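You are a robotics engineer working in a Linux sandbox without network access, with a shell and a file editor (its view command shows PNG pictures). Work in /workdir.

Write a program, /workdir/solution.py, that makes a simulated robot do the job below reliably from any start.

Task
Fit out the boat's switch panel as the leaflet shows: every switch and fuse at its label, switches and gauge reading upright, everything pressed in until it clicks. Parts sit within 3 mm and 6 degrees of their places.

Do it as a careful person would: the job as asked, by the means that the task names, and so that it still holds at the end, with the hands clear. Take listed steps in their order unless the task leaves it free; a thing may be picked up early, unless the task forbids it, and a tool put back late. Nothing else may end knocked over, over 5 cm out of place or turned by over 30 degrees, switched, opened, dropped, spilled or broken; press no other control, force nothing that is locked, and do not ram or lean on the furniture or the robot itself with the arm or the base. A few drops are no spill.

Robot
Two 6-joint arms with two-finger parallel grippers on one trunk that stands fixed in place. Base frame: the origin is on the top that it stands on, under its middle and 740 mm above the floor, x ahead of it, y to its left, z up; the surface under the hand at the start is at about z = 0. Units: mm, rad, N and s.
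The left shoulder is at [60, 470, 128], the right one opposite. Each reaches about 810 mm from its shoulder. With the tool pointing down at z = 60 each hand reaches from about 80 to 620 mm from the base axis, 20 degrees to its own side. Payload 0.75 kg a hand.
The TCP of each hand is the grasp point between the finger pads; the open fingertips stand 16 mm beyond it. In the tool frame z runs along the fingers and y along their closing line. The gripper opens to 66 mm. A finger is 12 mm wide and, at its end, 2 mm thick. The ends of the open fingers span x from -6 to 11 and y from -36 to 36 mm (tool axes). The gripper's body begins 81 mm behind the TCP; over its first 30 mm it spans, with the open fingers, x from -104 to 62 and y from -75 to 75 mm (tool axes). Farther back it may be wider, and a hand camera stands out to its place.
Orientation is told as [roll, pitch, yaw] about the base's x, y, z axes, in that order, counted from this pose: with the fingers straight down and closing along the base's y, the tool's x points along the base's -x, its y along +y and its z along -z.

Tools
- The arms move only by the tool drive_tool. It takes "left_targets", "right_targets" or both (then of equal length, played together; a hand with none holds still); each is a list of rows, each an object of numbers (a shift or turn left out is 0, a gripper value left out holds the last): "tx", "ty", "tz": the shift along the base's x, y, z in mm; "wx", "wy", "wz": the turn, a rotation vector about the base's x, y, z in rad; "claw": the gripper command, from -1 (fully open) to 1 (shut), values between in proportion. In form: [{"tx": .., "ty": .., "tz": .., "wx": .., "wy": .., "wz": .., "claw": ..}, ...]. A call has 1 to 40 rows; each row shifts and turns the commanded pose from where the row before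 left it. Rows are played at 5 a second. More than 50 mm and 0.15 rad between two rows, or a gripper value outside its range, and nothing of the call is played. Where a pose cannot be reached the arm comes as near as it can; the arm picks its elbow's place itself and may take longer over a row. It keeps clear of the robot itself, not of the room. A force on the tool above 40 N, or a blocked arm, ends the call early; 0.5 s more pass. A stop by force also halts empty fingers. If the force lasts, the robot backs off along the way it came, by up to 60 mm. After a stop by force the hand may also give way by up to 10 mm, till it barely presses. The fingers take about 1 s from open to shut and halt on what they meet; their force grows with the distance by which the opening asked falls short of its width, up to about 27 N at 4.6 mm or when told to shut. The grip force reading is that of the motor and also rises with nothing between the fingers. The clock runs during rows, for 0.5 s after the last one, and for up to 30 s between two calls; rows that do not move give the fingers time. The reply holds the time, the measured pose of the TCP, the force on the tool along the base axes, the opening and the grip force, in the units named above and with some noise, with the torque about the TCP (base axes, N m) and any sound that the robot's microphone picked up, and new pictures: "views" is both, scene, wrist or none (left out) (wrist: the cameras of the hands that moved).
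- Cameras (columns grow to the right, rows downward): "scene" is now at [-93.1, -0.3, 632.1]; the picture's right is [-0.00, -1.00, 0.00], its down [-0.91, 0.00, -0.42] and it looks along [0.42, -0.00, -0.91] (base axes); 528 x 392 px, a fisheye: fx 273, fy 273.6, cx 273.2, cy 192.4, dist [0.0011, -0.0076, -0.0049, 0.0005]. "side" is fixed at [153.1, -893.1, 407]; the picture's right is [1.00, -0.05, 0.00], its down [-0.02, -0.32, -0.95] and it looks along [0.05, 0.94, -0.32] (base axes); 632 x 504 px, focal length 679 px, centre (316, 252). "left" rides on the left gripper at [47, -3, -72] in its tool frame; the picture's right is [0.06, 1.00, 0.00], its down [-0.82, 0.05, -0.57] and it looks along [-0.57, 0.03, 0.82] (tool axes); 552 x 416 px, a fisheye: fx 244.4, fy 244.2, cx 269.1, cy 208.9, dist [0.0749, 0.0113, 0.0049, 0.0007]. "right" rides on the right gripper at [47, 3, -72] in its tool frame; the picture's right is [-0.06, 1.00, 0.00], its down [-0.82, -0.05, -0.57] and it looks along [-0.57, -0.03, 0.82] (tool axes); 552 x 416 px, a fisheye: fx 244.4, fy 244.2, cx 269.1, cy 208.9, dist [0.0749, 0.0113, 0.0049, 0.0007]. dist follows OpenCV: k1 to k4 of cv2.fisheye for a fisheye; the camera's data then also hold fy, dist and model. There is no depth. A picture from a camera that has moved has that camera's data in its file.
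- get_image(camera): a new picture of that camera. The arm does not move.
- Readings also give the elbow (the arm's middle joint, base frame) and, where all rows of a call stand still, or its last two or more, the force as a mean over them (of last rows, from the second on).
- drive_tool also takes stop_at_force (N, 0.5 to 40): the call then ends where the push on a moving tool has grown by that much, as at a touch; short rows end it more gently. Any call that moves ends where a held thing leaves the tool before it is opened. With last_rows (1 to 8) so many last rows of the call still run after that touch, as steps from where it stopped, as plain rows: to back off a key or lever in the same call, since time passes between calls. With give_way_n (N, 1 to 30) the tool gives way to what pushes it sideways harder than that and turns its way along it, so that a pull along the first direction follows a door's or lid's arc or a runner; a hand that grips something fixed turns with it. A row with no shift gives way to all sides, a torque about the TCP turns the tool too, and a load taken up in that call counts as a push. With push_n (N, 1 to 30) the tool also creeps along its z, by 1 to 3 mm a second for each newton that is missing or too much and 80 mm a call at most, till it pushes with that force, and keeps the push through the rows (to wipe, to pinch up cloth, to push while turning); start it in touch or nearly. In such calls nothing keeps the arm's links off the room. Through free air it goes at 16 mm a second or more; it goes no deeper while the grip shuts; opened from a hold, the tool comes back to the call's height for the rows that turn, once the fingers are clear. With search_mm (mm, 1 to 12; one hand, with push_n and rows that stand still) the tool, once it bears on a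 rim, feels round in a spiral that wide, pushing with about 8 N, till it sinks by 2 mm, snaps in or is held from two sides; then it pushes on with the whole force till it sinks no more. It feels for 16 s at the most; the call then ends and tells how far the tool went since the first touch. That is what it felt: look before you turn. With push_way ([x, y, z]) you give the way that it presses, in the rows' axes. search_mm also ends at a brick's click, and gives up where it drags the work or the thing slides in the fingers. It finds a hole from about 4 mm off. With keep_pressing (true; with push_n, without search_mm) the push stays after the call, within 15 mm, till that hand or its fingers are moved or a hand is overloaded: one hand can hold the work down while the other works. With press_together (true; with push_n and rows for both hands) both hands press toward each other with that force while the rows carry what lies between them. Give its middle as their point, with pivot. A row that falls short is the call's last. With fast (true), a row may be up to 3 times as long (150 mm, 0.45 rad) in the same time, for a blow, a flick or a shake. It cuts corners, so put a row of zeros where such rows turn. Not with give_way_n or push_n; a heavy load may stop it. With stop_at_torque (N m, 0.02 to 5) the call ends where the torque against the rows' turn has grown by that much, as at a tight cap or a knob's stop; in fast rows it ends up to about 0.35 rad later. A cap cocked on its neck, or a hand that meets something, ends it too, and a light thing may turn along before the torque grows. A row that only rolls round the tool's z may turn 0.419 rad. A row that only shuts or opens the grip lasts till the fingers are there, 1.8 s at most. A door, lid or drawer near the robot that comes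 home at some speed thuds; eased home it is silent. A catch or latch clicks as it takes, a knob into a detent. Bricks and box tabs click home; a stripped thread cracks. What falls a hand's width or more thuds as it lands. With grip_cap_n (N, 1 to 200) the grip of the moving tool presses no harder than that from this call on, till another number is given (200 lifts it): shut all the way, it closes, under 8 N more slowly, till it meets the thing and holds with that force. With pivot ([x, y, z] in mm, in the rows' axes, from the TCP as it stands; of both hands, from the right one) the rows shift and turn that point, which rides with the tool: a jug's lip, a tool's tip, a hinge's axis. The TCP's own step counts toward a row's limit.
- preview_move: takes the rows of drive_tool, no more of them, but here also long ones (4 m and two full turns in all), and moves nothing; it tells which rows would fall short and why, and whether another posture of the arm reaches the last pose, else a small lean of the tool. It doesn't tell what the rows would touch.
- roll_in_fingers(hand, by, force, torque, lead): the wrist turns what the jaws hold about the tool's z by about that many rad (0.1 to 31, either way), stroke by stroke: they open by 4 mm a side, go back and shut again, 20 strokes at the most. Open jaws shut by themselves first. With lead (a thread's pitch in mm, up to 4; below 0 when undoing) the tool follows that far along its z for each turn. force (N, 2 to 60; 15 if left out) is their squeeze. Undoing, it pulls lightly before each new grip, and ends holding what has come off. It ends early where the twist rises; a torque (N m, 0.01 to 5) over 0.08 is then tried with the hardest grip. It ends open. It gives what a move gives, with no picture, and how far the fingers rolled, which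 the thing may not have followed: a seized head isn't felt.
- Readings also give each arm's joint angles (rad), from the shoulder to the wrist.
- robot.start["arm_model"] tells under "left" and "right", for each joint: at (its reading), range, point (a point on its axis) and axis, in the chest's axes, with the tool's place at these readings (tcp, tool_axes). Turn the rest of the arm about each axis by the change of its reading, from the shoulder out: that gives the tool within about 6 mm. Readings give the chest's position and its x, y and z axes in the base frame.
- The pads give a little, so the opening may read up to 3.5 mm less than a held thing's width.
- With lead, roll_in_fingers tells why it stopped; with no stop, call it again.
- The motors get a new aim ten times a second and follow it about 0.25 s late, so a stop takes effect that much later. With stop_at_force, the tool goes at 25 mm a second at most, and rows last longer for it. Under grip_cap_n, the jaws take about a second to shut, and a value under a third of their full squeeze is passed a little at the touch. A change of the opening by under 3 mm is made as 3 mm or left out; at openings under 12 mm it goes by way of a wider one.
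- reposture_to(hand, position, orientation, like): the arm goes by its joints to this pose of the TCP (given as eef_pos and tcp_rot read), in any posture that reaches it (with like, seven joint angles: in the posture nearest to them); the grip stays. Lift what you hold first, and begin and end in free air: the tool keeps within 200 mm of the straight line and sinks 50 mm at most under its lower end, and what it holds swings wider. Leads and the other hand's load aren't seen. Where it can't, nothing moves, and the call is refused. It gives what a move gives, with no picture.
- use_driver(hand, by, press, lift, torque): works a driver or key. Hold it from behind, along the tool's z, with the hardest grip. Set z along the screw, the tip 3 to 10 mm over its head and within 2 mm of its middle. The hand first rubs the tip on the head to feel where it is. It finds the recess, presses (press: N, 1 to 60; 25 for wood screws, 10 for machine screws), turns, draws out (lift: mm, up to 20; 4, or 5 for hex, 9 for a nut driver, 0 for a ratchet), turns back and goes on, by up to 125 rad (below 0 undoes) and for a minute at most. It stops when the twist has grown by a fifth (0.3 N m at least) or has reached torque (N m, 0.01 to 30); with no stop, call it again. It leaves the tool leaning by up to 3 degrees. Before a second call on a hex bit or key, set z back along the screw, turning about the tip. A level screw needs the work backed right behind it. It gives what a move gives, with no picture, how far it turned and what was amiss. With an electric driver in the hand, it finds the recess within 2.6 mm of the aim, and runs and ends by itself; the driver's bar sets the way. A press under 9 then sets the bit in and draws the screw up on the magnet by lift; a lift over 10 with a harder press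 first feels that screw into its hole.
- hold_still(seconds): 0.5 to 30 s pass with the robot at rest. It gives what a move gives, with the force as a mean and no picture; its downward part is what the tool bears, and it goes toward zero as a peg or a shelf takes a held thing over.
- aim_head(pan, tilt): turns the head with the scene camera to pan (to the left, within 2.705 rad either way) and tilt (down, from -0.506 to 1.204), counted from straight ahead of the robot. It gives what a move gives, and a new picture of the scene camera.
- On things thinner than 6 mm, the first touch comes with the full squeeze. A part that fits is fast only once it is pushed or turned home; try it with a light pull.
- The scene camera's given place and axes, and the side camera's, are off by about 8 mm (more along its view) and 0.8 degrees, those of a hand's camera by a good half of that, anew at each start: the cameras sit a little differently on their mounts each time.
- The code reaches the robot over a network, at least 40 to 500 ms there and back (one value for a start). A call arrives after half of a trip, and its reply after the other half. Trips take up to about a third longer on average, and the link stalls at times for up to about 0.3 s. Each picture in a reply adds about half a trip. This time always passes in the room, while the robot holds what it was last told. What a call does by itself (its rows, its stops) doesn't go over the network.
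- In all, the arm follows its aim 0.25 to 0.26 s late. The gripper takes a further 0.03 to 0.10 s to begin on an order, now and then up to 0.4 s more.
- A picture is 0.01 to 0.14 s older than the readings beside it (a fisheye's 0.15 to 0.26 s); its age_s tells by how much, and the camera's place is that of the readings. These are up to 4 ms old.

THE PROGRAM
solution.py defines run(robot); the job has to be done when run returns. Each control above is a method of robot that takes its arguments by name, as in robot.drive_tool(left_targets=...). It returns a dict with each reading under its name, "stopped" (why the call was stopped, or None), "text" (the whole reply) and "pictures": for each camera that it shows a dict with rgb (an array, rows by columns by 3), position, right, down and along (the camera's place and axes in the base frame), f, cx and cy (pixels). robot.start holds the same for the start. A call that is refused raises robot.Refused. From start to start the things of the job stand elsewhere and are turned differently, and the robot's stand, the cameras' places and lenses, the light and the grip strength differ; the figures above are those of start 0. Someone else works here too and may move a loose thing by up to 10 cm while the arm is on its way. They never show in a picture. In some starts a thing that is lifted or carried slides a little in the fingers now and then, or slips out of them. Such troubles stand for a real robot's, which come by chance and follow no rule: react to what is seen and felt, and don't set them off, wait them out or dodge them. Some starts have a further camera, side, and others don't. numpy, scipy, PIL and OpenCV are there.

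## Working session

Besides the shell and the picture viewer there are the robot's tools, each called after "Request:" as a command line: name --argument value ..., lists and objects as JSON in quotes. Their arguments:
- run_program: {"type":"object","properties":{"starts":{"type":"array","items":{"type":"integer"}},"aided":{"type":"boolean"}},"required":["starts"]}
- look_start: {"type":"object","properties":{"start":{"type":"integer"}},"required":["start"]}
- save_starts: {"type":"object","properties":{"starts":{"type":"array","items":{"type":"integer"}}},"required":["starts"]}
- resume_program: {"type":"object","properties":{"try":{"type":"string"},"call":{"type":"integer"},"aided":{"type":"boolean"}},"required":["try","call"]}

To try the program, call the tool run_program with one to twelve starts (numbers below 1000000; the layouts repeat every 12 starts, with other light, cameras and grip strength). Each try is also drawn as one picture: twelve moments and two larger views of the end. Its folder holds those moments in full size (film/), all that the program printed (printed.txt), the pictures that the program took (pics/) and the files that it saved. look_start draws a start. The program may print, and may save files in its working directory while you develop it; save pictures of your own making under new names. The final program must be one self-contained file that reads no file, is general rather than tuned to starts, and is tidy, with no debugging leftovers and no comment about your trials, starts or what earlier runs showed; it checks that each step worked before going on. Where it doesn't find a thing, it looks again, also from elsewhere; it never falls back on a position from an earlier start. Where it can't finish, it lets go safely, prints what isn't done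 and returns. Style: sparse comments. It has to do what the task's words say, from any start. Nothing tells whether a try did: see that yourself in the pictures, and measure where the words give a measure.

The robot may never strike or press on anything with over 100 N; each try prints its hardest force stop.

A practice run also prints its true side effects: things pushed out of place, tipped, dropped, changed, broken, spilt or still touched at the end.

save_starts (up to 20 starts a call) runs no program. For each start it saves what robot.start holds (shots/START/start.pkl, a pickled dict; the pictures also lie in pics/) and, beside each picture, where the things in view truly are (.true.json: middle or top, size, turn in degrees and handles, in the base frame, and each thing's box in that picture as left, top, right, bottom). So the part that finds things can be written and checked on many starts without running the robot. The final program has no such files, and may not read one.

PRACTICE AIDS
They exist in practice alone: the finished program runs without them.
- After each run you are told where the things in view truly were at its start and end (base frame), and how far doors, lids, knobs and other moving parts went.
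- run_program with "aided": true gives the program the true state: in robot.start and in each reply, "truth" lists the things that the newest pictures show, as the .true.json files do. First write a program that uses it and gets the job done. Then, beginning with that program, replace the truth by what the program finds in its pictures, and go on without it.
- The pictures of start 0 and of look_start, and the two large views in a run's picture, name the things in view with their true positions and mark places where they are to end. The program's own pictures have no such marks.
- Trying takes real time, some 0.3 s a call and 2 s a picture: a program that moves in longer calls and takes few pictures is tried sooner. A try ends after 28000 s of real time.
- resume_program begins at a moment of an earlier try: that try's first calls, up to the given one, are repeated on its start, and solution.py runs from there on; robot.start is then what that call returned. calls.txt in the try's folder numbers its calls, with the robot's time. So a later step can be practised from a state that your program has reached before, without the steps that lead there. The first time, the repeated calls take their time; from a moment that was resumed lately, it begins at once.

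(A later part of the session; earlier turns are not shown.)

```bash
cd /workdir && wc -l src/*.py | tr '\n' ' '; cat runs/025_start0/out.txt | grep -v "^panel\| push\| hover\| dip\| deep\|\*\*\*" | cut -c1-170 | awk '/^== green/{g=1} /^== yellow sw/{g=0} !g || n++<14' | awk '/^== (white|blue sw|yellow sw)/{s=1} /^== (green|orange)/{s=0} !s' | head -90
```

```text
   87 src/a_geom.py   235 src/b_vision.py   144 src/c_models.py    53 src/d_kin.py   228 src/e_arm.py   157 src/f_parts.py   134 src/g_plan.py   207 src/h_find.py   177 src/i_eyes.py   313 src/j_job.py  1735 total find panel 0.79
overview 0.86
leaflet 0.86 [398. -16.]
calibrated 5 [-0.3 0.1 0.2 2. 0.2 -0.6]
calibrated 5 [ 0.9 0.4 -0.4 -1.6 -0.2 -5. ]
overview 0.85
leaflet 0.87 [389.5 -24. ]
overview 0.85
stand 0.60
search gauge 0.92 blue switch 0.73 outlet 0.69 yellow switch 0.69 dust cap 0.64 green switch 0.63 white switch 0.61 red switch 0.51
search
== red switch
plan left 180 0.00 53 True
pre 0.58 [-0.6 -0.3 0.5 -0. -0. 0.1]
marks 0.30009928 180.00
search
search
plan left 0 0.00 53 True
pre 0.67 [ 0. -0.2 0.2 0.1 -0.1 0.1]
marks 0.37896195 0.00
search
search
grip 38.00 0.84 [ 0.6 -0.5 -0. -0.2 0.1 0.7]
hold q 0.91 [-0.2 -0.2 -0.5 -0. 0.1 0.2] slid 1.00 [-0.1 -0.3 -0.7 -0.1 0.2 0.2]
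hold q 0.76 [ 0.1 -0.1 -0. -0. 0.3 0.3] slid 0.99 [ 0.1 -0.1 -0.1 -0. 0.4 0.3]
sits q 0.87 rate 0.44 marks 0.51 [ 0. 0.1 0.8 0.2 -0.3 -0.3]
seated True True
== green switch
plan left 0 0.20 53 True
pre 0.64 [ 1.2 -1.6 0.2 0. 0.1 -0.8]
marks 0.49114835 180.00
search
search
plan left 0 0.20 53 True
pre 0.34 [-0. 0.2 0.1 0. -0. 0.4]
Trying again: the green switch is not where it was.
overview 0.80
stand 0.58
search green switch 0.64
search
plan left 0 0.20 53 True
== orange fuse
search orange fuse 0.78 yellow fuse 0.75 green switch 0.68 purple fuse 0.63 blue fuse 0.61 red fuse 0.18
search
plan right 0 0.20 19.20 True
pre 0.78 [-0.2 0.4 -0. 0. -0. -0.9]
search
search
plan right 0 0.20 19.20 True
pre 0.80 [-0.2 0. -0.1 0. 0. 0.3]
search
search
grip 3.80 1.84 [-0.6 -1.2 0.2 0.3 -0.3 -0.4]
hold q 0.60 [ 0.2 -0.1 0. -0. -0. 0. ] slid 1.11 [ 1.2 -0.1 -0.2 -0. -3.3 0. ]
hold q 0.55 [-0.5 -0.1 -0. 0.1 -0.2 0.3] slid 1.05 [-0.5 -0.1 0.6 0.1 -2.7 0.2]
hold q 0.60 [ 0. 0. 0.1 0.2 -0.2 0.1] slid 1.14 [ 0.6 0.1 0.4 0.2 -4.6 0.1]
sits q 0.82 rate 0.83 marks 0.00 [0.1 0.3 0.8 1.9 0.1 2.1]
seated True True
== purple fuse
plan right 0 0.00 19.20 True
pre 0.71 [-0.2 -3.4 0. 0. -0. 1.2]
neighbour yellow fuse 0.55
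search
search
plan right 0 0.00 19.20 True
pre 0.75 [ 0.1 -0.7 -0. 0.1 -0. 0.1]
search
search
grip 3.80 0.97 [ 0.5 -0. -0.3 -0.2 -0. -0.1]
hold q 0.83 [-0.3 0. -0.1 -0. -0.1 -0. ] slid 1.10 [ 1. -0.1 -1.2 -0.1 -3.2 0.1]
hold q 0.65 [ 0. -0.1 0.1 0.1 -0.1 0.2] slid 1.62 [ 0.2 0.1 2.4 0. -5.9 0.1]
hold q 0.53 [-0.1 0.1 0. 0. 0. 0.1] slid 1.16 [ 0.2 0.1 0.3 0. -2.3 0. ]
hold q 0.55 [-0. 0. 0. 0. -0. 0.2] slid 1.17 [ 0.8 0.1 0.5 0. -6.2 0. ]
hold q 0.50 [-0. -0. 0.1 0. 0. 0.2] slid 1.17 [ 0.3 0.1 1.1 0. -3.6 0. ]
hold q 0.58 [-0. 0. 0. 0.1 0. 0.2] slid 1.08 [ 0.4 0. 0.2 0. -2.7 0.1]
hold q 0.53 [-0.1 0. -0. 0. -0.1 0.1] slid 1.44 [ 1.6 0. -0.2 -0.2 -11.4 -0.1]
STOP stopped in row 7 (right hand): the force on the tool passed its limit at 42 N (the readings are from after the stop); the commanded pose is now the measured one 1123
sits q 0.29 rate 0.18 marks 0.00 [ 0.1 -0. 0.2 0.5 0.5 0.5]
seated False False
Trying again: the purple fuse is not in its seat.
Trying again: there is no clear way for the right arm.
Trying again: there is no clear way for the right arm.
Trying again: there is no clear way for the right arm.
Trying again: there is no clear way for the right arm.
Trying again: there is no clear way for the right arm.
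Trying again: there is no clear way for the right arm.
Trying again: there is no clear way for the right arm.
Trying again: there is no clear way for the right arm.
Trying again: there is no clear way for the right arm.
Stopped: there is no clear way for the right arm.
```

```bash
cd /workdir && wc -l src/*.py && cat src/a_geom.py src/b_vision.py src/c_models.py
```

```text
   87 src/a_geom.py
  235 src/b_vision.py
  144 src/c_models.py
   53 src/d_kin.py
  228 src/e_arm.py
  157 src/f_parts.py
  134 src/g_plan.py
  207 src/h_find.py
  177 src/i_eyes.py
  313 src/j_job.py
 1735 total
"""Fits out the boat's switch panel: switches, then fuses, then gauge, outlet and dust cap."""
import itertools
from collections import namedtuple

import cv2
import numpy as np
from scipy.ndimage import convolve1d, gaussian_filter1d
from scipy.spatial.transform import Rotation

PI = np.pi
HANDS = ("left", "right")


# ---------------------------------------------------------------- poses (4 x 4, mm and rad)

def frame(rot=None, pos=(0, 0, 0)):
    m = np.eye(4)
    if rot is not None:
        m[:3, :3] = rot
    m[:3, 3] = pos
    return m


def shift(x=0.0, y=0.0, z=0.0):
    return frame(None, (x, y, z))


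def turn(x=0.0, y=0.0, z=0.0):
    return frame(cv2.Rodrigues(np.array([x, y, z], float))[0])


def flat(x, y, yaw, z=0.0):
    return shift(x, y, z) @ turn(z=yaw)


def pose_of(v):
    return shift(*v[:3]) @ turn(*v[3:])


def vector_of(m):
    return np.r_[m[:3, 3], Rotation.from_matrix(m[:3, :3]).as_rotvec()]


def inverse(m):
    return frame(m[:3, :3].T, -m[:3, :3].T @ m[:3, 3])


def between(start, goal):
    """The shift and the turn, both in base axes, from one pose to another."""
    return np.r_[goal[:3, 3] - start[:3, 3], vector_of(goal @ inverse(start))[3:]]


def line(start, goal, step=25.0, angle=0.1):
    move = between(start, goal)
    n = 1 + int(max(np.linalg.norm(move[:3]) / step, np.linalg.norm(move[3:]) / angle))
    return [frame((turn(*move[3:] * s) @ start)[:3, :3], start[:3, 3] + move[:3] * s) for s in np.arange(1, n + 1) / n]


def apply(m, points):
    return np.asarray(points, float) @ m[:3, :3].T + m[:3, 3]


def yaw_of(m):
    return np.arctan2(m[1, 0] - m[0, 1], m[0, 0] + m[1, 1])


def tilt_of(m):
    return np.arccos(np.clip(m[2, 2], -1, 1))


def wrap(angle, period=2 * PI):
    return (angle + period / 2) % period - period / 2


def unit(v):
    return v / (np.linalg.norm(v, axis=-1, keepdims=True) + 1e-12)


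def adjoint(m):
    """Takes a small motion given in the frame m to the frame that m is given in."""
    rot, (x, y, z) = m[:3, :3], m[:3, 3]
    return np.block([[rot, np.array([[0, -z, y], [z, 0, -x], [-y, x, 0]]) @ rot], [np.zeros((3, 3)), rot]])


def spread(*sigmas):
    return np.diag(np.square(sigmas))


# ---------------------------------------------------------------- pictures and solid models

class Picture:
    def __init__(self, data):
        self.rgb = np.ascontiguousarray(data["rgb"])
        self.image = self.rgb.astype(np.float32)
        axes = np.array([data["right"], data["down"], data["along"]]).T
        self.pose = frame(Rotation.from_matrix(axes).as_matrix(), data["position"])
        self.focal = np.array([data["f"], data.get("fy", data["f"])])
        self.centre = np.array([data["cx"], data["cy"]])
        self.size = np.array(self.rgb.shape[1::-1])
        self.angles = np.linspace(0, 1.45, 2000)
        if data.get("model") == "fisheye":
            self.radii = self.angles * np.polyval([*data["dist"][::-1], 1], self.angles ** 2)
        else:
            self.radii = np.tan(self.angles)

    def project(self, p):
        r = np.hypot(p[..., 0], p[..., 1]) + 1e-9
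        radius = np.interp(np.arctan2(r, p[..., 2]), self.angles, self.radii, right=9.0)
        return p[..., :2] * (radius / r)[..., None] * self.focal + self.centre

    def rays(self, pixels):
        xy = (np.asarray(pixels, float) - self.centre) / self.focal
        r = np.hypot(xy[..., 0], xy[..., 1])[..., None] + 1e-9
        angle = np.interp(r, self.radii, self.angles)
        return np.concatenate([np.sin(angle) * xy / r, np.cos(angle)], -1)

    def shows(self, pixels, margin=4):
        within = np.all((pixels > margin) & (pixels < self.size - 1 - margin), -1)
        return within & (np.linalg.norm(pixels - self.size / 2, axis=-1) < 0.53 * self.size[0] - margin)

    def sample(self, pixels):
        p = pixels.astype(np.float32)
        return cv2.remap(self.image, p[..., 0], p[..., 1], cv2.INTER_CUBIC, borderMode=cv2.BORDER_REPLICATE)


class Solid:
    """A convex body between two outlines, less its holes. Only bodies with a weight are tracked."""

    def __init__(self, low, high, colour, side=None, holes=(), weight=1.0):
        n = len(low)
        self.corners = np.vstack([low, high])
        self.middle = self.corners.mean(0)
        self.radius = np.linalg.norm(self.corners - self.middle, axis=1).max()
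        after = np.roll(np.arange(n), -1)
        normals = [np.cross(low[n // 3] - low[0], low[2 * n // 3] - low[0]),
                   np.cross(high[n // 3] - high[0], high[2 * n // 3] - high[0]),
                   *np.cross(high[after] - low, high - low[after])]
        anchors = np.vstack([low[0], high[0], (low + high[after]) / 2])
        self.normals = unit(np.array(normals))
        self.normals *= np.sign(np.sum(self.normals * (anchors - self.middle), 1))[:, None]
        self.offsets = np.sum(self.normals * anchors, 1)
        self.colours = np.array([colour, colour] + [colour if side is None else side] * n, float)
        self.holes, self.weight = holes, weight
        i = np.arange(n)
        self.edges = np.vstack([np.c_[i, after, 0 * i, i + 2], np.c_[i + n, after + n, 0 * i + 1, i + 2],
                                np.c_[after, after + n, i + 2, after + 2]])
        self.smooth = np.sum(self.normals[self.edges[:, 2]] * self.normals[self.edges[:, 3]], 1) > 0.7

    def span(self, eye, rays):
        slope = rays @ self.normals.T
        t = (self.offsets - self.normals @ eye) / np.where(np.abs(slope) < 1e-9, 1e-9, slope)
        front, back = np.where(slope < -1e-9, t, -1e9), np.where(slope < -1e-9, 1e9, t)
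        return front.max(1), back.min(1), front.argmax(1), back.argmin(1)

    def cast(self, eye, rays, up):
        near, far, face, _ = self.span(eye, rays)
        colour, normal = self.colours[face], self.normals[face]
        for hole in self.holes:
            enter, leave, _, wall = hole.span(eye, rays)
            inside = (enter <= near + 1e-3) & (near < leave)
            near[inside], colour[inside] = leave[inside], hole.colours[wall[inside]]
            normal[inside] = -hole.normals[wall[inside]]
        near[(near >= far) | (near < 0)] = np.inf
        return near, colour * (0.62 + 0.38 * np.clip(normal @ up, -0.3, 1))[:, None]

    def outline(self, eye, spacing, hole=False):
        """Points on the edges that can show from the eye, and the edges' directions."""
        facing = (self.normals @ eye > self.offsets)[self.edges[:, 2:]]
        chosen = np.where(self.smooth, facing[:, 0] != facing[:, 1], hole | facing.any(1))
        a, b = self.corners[self.edges[chosen, 0]], self.corners[self.edges[chosen, 1]]
        length = np.linalg.norm(b - a, axis=1)
        at = np.arange(spacing / 2, length.sum(), spacing)
        k = np.searchsorted(np.cumsum(length), at)
        part = (at - (np.cumsum(length) - length)[k]) / length[k]
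        return a[k] + part[:, None] * (b - a)[k], unit(b - a)[k]


def oblong(x, y, z, at=(0, 0), corner=0.0):
    if corner:
        angles = (np.arange(4)[:, None] + np.linspace(0, 1, 4)).ravel() * PI / 2
        signs = np.repeat([[1, 1], [-1, 1], [-1, -1], [1, -1]], 4, 0)
        xy = signs * (x / 2 - corner, y / 2 - corner) + corner * np.c_[np.cos(angles), np.sin(angles)]
    else:
        xy = np.array([[1, 1], [-1, 1], [-1, -1], [1, -1]]) * (x / 2, y / 2)
    return np.c_[xy + at, np.full(len(xy), z)]


def circle(diameter, z, at=(0, 0), n=32):
    angles = np.arange(n) * 2 * PI / n
    radius = diameter / 2 * (1 + PI ** 2 / (3 * n * n))
    return np.c_[at[0] + radius * np.cos(angles), at[1] + radius * np.sin(angles), np.full(n, z)]


def box(x, y, z0, z1, colour, at=(0, 0), corner=0.0, **more):
    return Solid(oblong(x, y, z0, at, corner), oblong(x, y, z1, at, corner), colour, **more)


def disc(diameter, z0, z1, colour, at=(0, 0), n=32, **more):
    return Solid(circle(diameter, z0, at, n), circle(diameter, z1, at, n), colour, **more)


def render(scene, rays, up, ground):
    """Depth, colour and number of the model that each ray meets. Poses are in the camera's frame."""
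    depth, owner = np.full(len(rays), np.inf), np.full(len(rays), -1)
    colour = np.tile(np.asarray(ground, float), (len(rays), 1))
    for number, (solids, pose) in enumerate(scene):
        eye, local = inverse(pose)[:3, 3], rays @ pose[:3, :3]
        for solid in solids:
            to = solid.middle - eye
            reach = to @ to - solid.radius ** 2
            near = np.flatnonzero(local @ to > np.sqrt(reach)) if reach > 0 else np.arange(len(rays))
            if len(near):
                t, c = solid.cast(eye, local[near], up @ pose[:3, :3])
                first = t < depth[near]
                depth[near[first]], colour[near[first]], owner[near[first]] = t[first], c[first], number
    return depth, colour, owner


def tint(rgb):
    """What is left of a colour without its brightness."""
    logs = np.log(np.asarray(rgb, np.float32) + 30)
    return logs - logs.mean(-1, keepdims=True)


class Edges:
    """Compares the picture with the model's expected look across each of its visible edges."""

    def __init__(self, picture, solids, pose, others, up, ground, reach, spacing=7.0):
        eye, scene = inverse(pose)[:3, 3], [(solids, pose), *others]
        found = [(np.zeros((0, 3)), np.zeros((0, 3)), np.zeros(0))]
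        for solid in solids:
            for body in (solid, *solid.holes):
                if body.weight:
                    pixel = max(np.linalg.norm(body.middle - eye), 60) / picture.focal[0]
                    step = np.clip(body.radius / 9, 3.5 * pixel, spacing * pixel)
                    points, ways = body.outline(eye, step, body is not solid)
                    found.append((points, ways, np.full(len(points), body.weight)))
        points, ways, weight = (np.concatenate(x) for x in zip(*found))
        seen = apply(pose, points)
        keep = picture.shows(picture.project(seen), 6)
        keep[keep] = render(scene, unit(seen[keep]), up, ground)[0] > np.linalg.norm(seen[keep], axis=1) - 0.6
        points, ways, weight = points[keep], ways[keep], weight[keep]
        self.picture, self.points, self.weight = picture, points, weight
        if len(points) == 0:
            return
        pixels = picture.project(apply(pose, points))
        along = unit(picture.project(apply(pose, points + 0.1 * ways)) - pixels)
        across = along[:, ::-1] * (1, -1)

        def line(half):
            return pixels[:, None] + np.arange(-half + 0.25, half, 0.5)[:, None] * across[:, None]

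        colours = render(scene, picture.rays(line(6)).reshape(-1, 3), up, ground)[1].reshape(len(points), -1, 3)
        tints = tint(colours[:, 11:13])
        tinted = np.linalg.norm(tints[:, 1] - tints[:, 0], axis=1) > 0.27
        shaded = ~tinted & (np.linalg.norm(tints, axis=2).min(1) > 0.35)

        def features(rgb):
            return np.where(tinted[:, None, None], 130 * (tint(rgb) + 0.25 * np.log(rgb + 30).mean(2, keepdims=True)), rgb)

        middle = np.linalg.norm(np.diff(features(colours[:, 11:13]), axis=1)[:, 0], axis=1) * ~shaded
        blurred = gaussian_filter1d(colours ** 2.2, 1.35, 1, mode="nearest") ** (1 / 2.2)  # lenses blur light
        model = np.diff(gaussian_filter1d(features(blurred), 1.2, 1, mode="nearest"), axis=1)[:, 4:-4]
        real = sum(picture.sample(line(reach + 4) + k * along[:, None]) for k in (-1.5, 0, 1.5)) / 3
        real = np.diff(gaussian_filter1d(features(np.maximum(real, 0)), 1.0, 1, mode="nearest"), axis=1)
        window = np.exp(-0.5 * (np.arange(-7, 8) / 3.6) ** 2)
        windows = np.lib.stride_tricks.sliding_window_view(real, 15, axis=1)
        overlap = np.einsum("nsck,nkc,k->ns", windows, model, window)
        energy = convolve1d(np.sum(real ** 2, 2), window, axis=1)[:, 7:-7]
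        expected = np.sum(model ** 2, 2) @ window
        score = overlap / np.sqrt((energy + 0.15 * expected[:, None] + 8) * (expected[:, None] + 1e-6))
        score *= np.minimum(1, 1.6 * np.sqrt((expected[:, None] + 8) / (energy + 8))) ** 0.5
        keep = middle > 18
        self.points, self.pixels, self.across = points[keep], pixels[keep], across[keep]
        self.weight = (weight * np.minimum(1, middle / 90))[keep]
        self.score, self.overlap, self.reach = score[keep], overlap[keep], reach

    def offsets(self, pose):
        return np.sum((self.picture.project(apply(pose, self.points)) - self.pixels) * self.across, 1)

    def match(self, pose, width):
        """For each edge point: how far off the nearest good match lies, and how good it is."""
        now, steps = self.offsets(pose), np.arange(-self.reach, self.reach + 0.25, 0.5)
        peak = np.zeros(self.score.shape, bool)
        peak[:, 1:-1] = (self.overlap[:, 1:-1] >= self.overlap[:, 2:]) & (self.overlap[:, 1:-1] > self.overlap[:, :-2])
        good = peak * np.clip((self.score - 0.4) / 0.4, 0, 1)
        k = np.clip((good / (1 + ((steps - now[:, None]) / width) ** 2)).argmax(1), 1, len(steps) - 2)
        rows = np.arange(len(k))
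        a, b, c = (self.overlap[rows, k + j] for j in (-1, 0, 1))
        return steps[k] + 0.25 * np.clip((c - a) / (2 * b - a - c + 1e-9), -1, 1) - now, good[rows, k]


class Fit:
    """A model's pose in the camera's frame, from a guess and its covariance (in the model's frame)."""

    def __init__(self, picture, solids, guess, covariance, others=(), up=None, ground=(165, 160, 140),
                 reaches=(8, 4, 3), start=None):
        up = guess[:3, 2] if up is None else up
        prior = np.linalg.inv(covariance)
        self.pose, self.quality, self.support = guess if start is None else start, 0.0, 0.0
        self.information = np.zeros((6, 6))
        for reach in reaches:
            edges = Edges(picture, solids, self.pose, others, up, ground, reach, 4.0 + reach * 0.6)
            if len(edges.points) < 5:
                self.quality = self.support = 0.0
                return
            base = edges.offsets(self.pose)
            slopes = np.array([(edges.offsets(self.pose @ pose_of(d)) - base) / d.sum()
                               for d in np.diag([0.05] * 3 + [0.001] * 3)]).T
            for width in np.geomspace(reach * 0.6, max(0.7, reach * 0.2), 5):
                error, good = edges.match(self.pose, width)
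                weight = edges.weight * good / (1 + (error / width) ** 2) ** 2
                self.information = (slopes.T * weight) @ slopes / max(width, 0.8) ** 2
                pull = (slopes.T * weight) @ error / max(width, 0.8) ** 2
                pull += prior @ vector_of(inverse(self.pose) @ guess)
                self.pose = self.pose @ pose_of(np.linalg.solve(self.information + prior, pull))
        error, good = edges.match(self.pose, 1.0)
        self.edges, self.error, self.weight = edges, error, weight
        self.support = np.sum(edges.weight * good * (np.abs(error) < 1.2))
        self.quality = self.support / edges.weight.sum()
        self.covariance = np.linalg.inv(self.information + prior)


# ---------------------------------------------------------------- the things, measured in mm

TABLE = (160, 152, 132)
BLACK = (38, 38, 39)
DARK = (46, 46, 46)
WOOD = (144, 117, 84)
PLATE_Z = 48.0
COLUMNS = -113.0 + 42.0 * np.arange(5)
SWITCHES = {"red": (160, 54, 52), "white": (208, 210, 206), "blue": (50, 80, 145), "green": (56, 122, 70),
            "yellow": (185, 154, 43)}
FUSES = {"orange": (178, 113, 42), "purple": (102, 64, 136), "red": (155, 50, 45), "yellow": (180, 155, 38),
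         "blue": (55, 105, 170)}
DIAL, RUBBER = (218, 219, 216), (126, 40, 36)
LABELS = {"orange": (166, 111, 37), "purple": (98, 64, 133), "red": (158, 51, 49), "yellow": (171, 148, 33),
          "blue": (59, 112, 178)}


def panel_model():
    """Origin in the middle of the plate's face, x along its writing."""
    solids, holes = [], [disc(29.2, -3, 0, (62, 64, 66), (107, y)) for y in (29, -29)]
    for x, colour in zip(COLUMNS, LABELS.values()):
        holes.append(box(22, 38.2, -4, 1, BLACK, (x, 10), weight=0))
        solids.append(box(29.1, 49.1, 0, 1.45, (44, 44, 45), (x, 10), side=(35, 35, 35),
                          holes=[box(22, 38.2, -3.1, 1.45, (40, 40, 40), (x, 10))]))
        solids.append(box(27.1, 13.1, 0, 10.1, (43, 43, 43), (x, -32), side=(32, 32, 32),
                          holes=[box(20.4, 6.6, 7, 10.1, (32, 32, 32), (x, -32)),
                                 box(16.3, 2.6, 1, 7, (8, 8, 8), (x, -32))]))
        solids.append(box(30.05, 13.15, -0.02, 0.02, colour, (x, -49.5), corner=2))
    solids.append(box(292, 119.6, -3, 0, (73, 77, 82), side=(85, 88, 92), holes=holes))
    solids += [box(15, 120, 6 - PLATE_Z, -3, (140, 112, 78), (x, 0), side=(110, 85, 55), weight=0) for x in (-141, 141)]
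    solids.append(box(290, 112, -PLATE_Z, 6.1 - PLATE_Z, (72, 60, 43), weight=0))
    solids.append(box(320, 128, -PLATE_Z, 6 - PLATE_Z, (124, 106, 77), side=(130, 108, 75), weight=0))
    return solids


def finger_model(opening):
    solids = []
    for side in (1, -1):
        def put(points):
            return (np.array(points, float) + (0, opening / 2, 0)) * (1, side, 1)

        ring = circle(20, 0, (17, -52), 10)[:, [0, 2, 1]]
        solids += [Solid(put([[9.05, -0.18, 16], [-1.55, -0.18, 16], [-1.55, -0.08, 16], [9.05, -0.08, 16]]),
                         put([[22, 7.24, -56], [-27.7, 7.24, -56], [-27.7, 35.6, -56], [22, 35.6, -56]]), BLACK),
                   Solid(put(ring + (0, 6.5, 0)), put(ring + (0, 32, 0)), BLACK, weight=0),
                   Solid(put(oblong(46, 22, -56, (-3, 18))), put(oblong(46, 22, -95, (-3, 18))), BLACK, weight=0)]
    return solids


def rounded(x, y, z0, z1, corner, bevel, colour):
    return [box(x, y, z0, z1 - bevel, colour, corner=corner),
            Solid(oblong(x, y, z1 - bevel, corner=corner), oblong(x - 2 * bevel, y - 2 * bevel, z1, corner=corner - bevel), colour)]


def switch_model(colour):
    return [box(20, 35.6, 0, 22.3, DARK), box(23.9, 43.9, 22.3, 24, DARK, corner=1), *rounded(22.2, 39, 24.6, 35.4, 2.8, 2.4, colour),
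            box(11.4, 4.2, 35.38, 35.42, (70, 70, 70), (0, 12.6), weight=0.4)]


def fuse_model(colour):
    return rounded(19.2, 5.2, 7, 19, 1.4, 0.9, colour) + [box(5.2, 0.8, 0, 7, (130, 128, 124), (x, 0), weight=0) for x in (-4.7, 4.7)]


def gauge_model():
    return [disc(28.1, 0, 24, DARK), disc(35.7, 24, 33.9, (125, 128, 135), side=(160, 155, 145), weight=0),
            disc(30.1, 33.9, 34, DIAL, n=48)]


def dial_model():
    """The gauge's face with its hub, needle, ticks and word."""
    marks = [disc(3, 34, 34.1, (50, 50, 50), (0, -1.6)), box(13.6, 3, 34, 34.1, (135, 135, 135), (0, -8.2))]
    for k in range(9):
        inner = 0 if k == 8 else 10.3 if k % 2 else 9
        place = flat(0, -1.6, np.radians(30 + 15 * k))
        bar = (apply(place, oblong(12.8 - inner, 0.8, z, (6.4 + inner / 2, 0))) for z in (34, 34.1))
        marks.append(Solid(*bar, (150, 75, 70) if k > 5 else (70, 70, 70)))
    return gauge_model() + marks


def outlet_model():
    return [disc(28.3, 0, 30, (55, 55, 56)), disc(35.9, 30, 38.7, (55, 55, 56), holes=[disc(21.8, 10, 38.7, (22, 22, 22))])]


def cap_model(colour):
    return [disc(19.3, 0, 7.8, colour), disc(29.9, 7.8, 10, colour), disc(13.3, 10, 22.2, colour)]


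PANEL = panel_model()
POLE = [disc(92, 0, 50, (115, 118, 122), n=16), disc(72, 50, 90, (55, 58, 66), n=8),
        Solid(circle(46, 90, (-8, 0), 12), circle(44, 560, (-152, 0), 12), (62, 65, 80))]
ARM_FOOT = [disc(215, 0, 22, BLACK, n=12), disc(125, 22, 150, BLACK, n=12), box(130, 110, 0, 60, BLACK, (-135, 0))]
LEANING = turn(x=1.1)
LEAFLET = [Solid(*(apply(LEANING, oblong(430, 312, z, (0, 152))) for z in (-2, 0)), (190, 187, 180))]
PRINT = [box(420, 302, -1, 0, (190, 187, 180)), box(275, 16, 0, 1, (120, 120, 120), (-58, 137))]
PRINT += [box(116, 48, 0, 1, (grey,) * 3, (x, y)) for x, y, grey in (
    (-134, 57, 70), (-2, 41, 125), (130, 47, 125), (-135, -89, 125), (-2, -75, 70), (133, -80, 60))]


def top_view(solids, half, step):
    x, y = np.meshgrid(np.arange(-half[0], half[0] + 1e-6, step / 2), np.arange(-half[1], half[1] + 1e-6, step / 2))
    above = shift(z=5000) @ turn(x=PI)
    rays = unit(apply(inverse(above), np.c_[x.ravel(), y.ravel(), 0 * x.ravel()]))
    colours = render([(solids, inverse(above))], rays, np.array([0, 0, -1.0]), TABLE)[1]
    return cv2.GaussianBlur(colours.reshape(*x.shape, 3).astype(np.float32), (0, 0), 1.2)[::2, ::2]


def plan_view(picture, camera, plane, half, step, hidden=()):
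    """The picture as it falls on the xy plane of a frame, and where that is valid."""
    x, y = np.meshgrid(np.arange(-half[0], half[0] + 1e-6, step), np.arange(-half[1], half[1] + 1e-6, step))
    points = apply(inverse(camera) @ plane, np.stack([x, y, 0 * x], -1))
    pixels = picture.project(points)
    valid = picture.shows(pixels)
    if hidden:
        valid[valid] = render(hidden, unit(points[valid]), np.zeros(3), TABLE)[2] < 0
    return picture.sample(pixels), valid


def match_from_above(picture, camera, solids, half, around, reach, yaws, step, hidden=()):
    """Score and pose of the best match of a model's top view within reach of a pose."""
    def features(image):
        grey = image.mean(2, keepdims=True)
        return np.concatenate([grey, 2.5 * (image - grey)], 2).astype(np.float32)

    template, best = features(top_view(solids, half, step)), (-1.0, around)
    reach = step * np.ceil(reach / step)
    for yaw in yaws:
        plane = around @ turn(z=yaw)
        view, valid = plan_view(picture, camera, plane, np.add(half, reach), step, hidden)
        if valid.sum() < 50:
            continue
        view[~valid] = np.median(view[valid], 0)
        _, score, _, at = cv2.minMaxLoc(cv2.matchTemplate(features(view), template, cv2.TM_CCOEFF_NORMED))
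        if score > best[0]:
            best = score, plane @ shift(at[0] * step - reach, at[1] * step - reach)
    return best


def find_panel(picture):
    args = picture, picture.pose, PANEL, (156, 66)
    score, pose = match_from_above(*args, shift(200, 0, PLATE_Z), 330, np.radians(np.arange(0, 360, 5)), 3.0)
    score, pose = match_from_above(*args, pose, 12, np.radians(np.arange(-4, 4.1, 1)), 1.5)
    return score, pose
```

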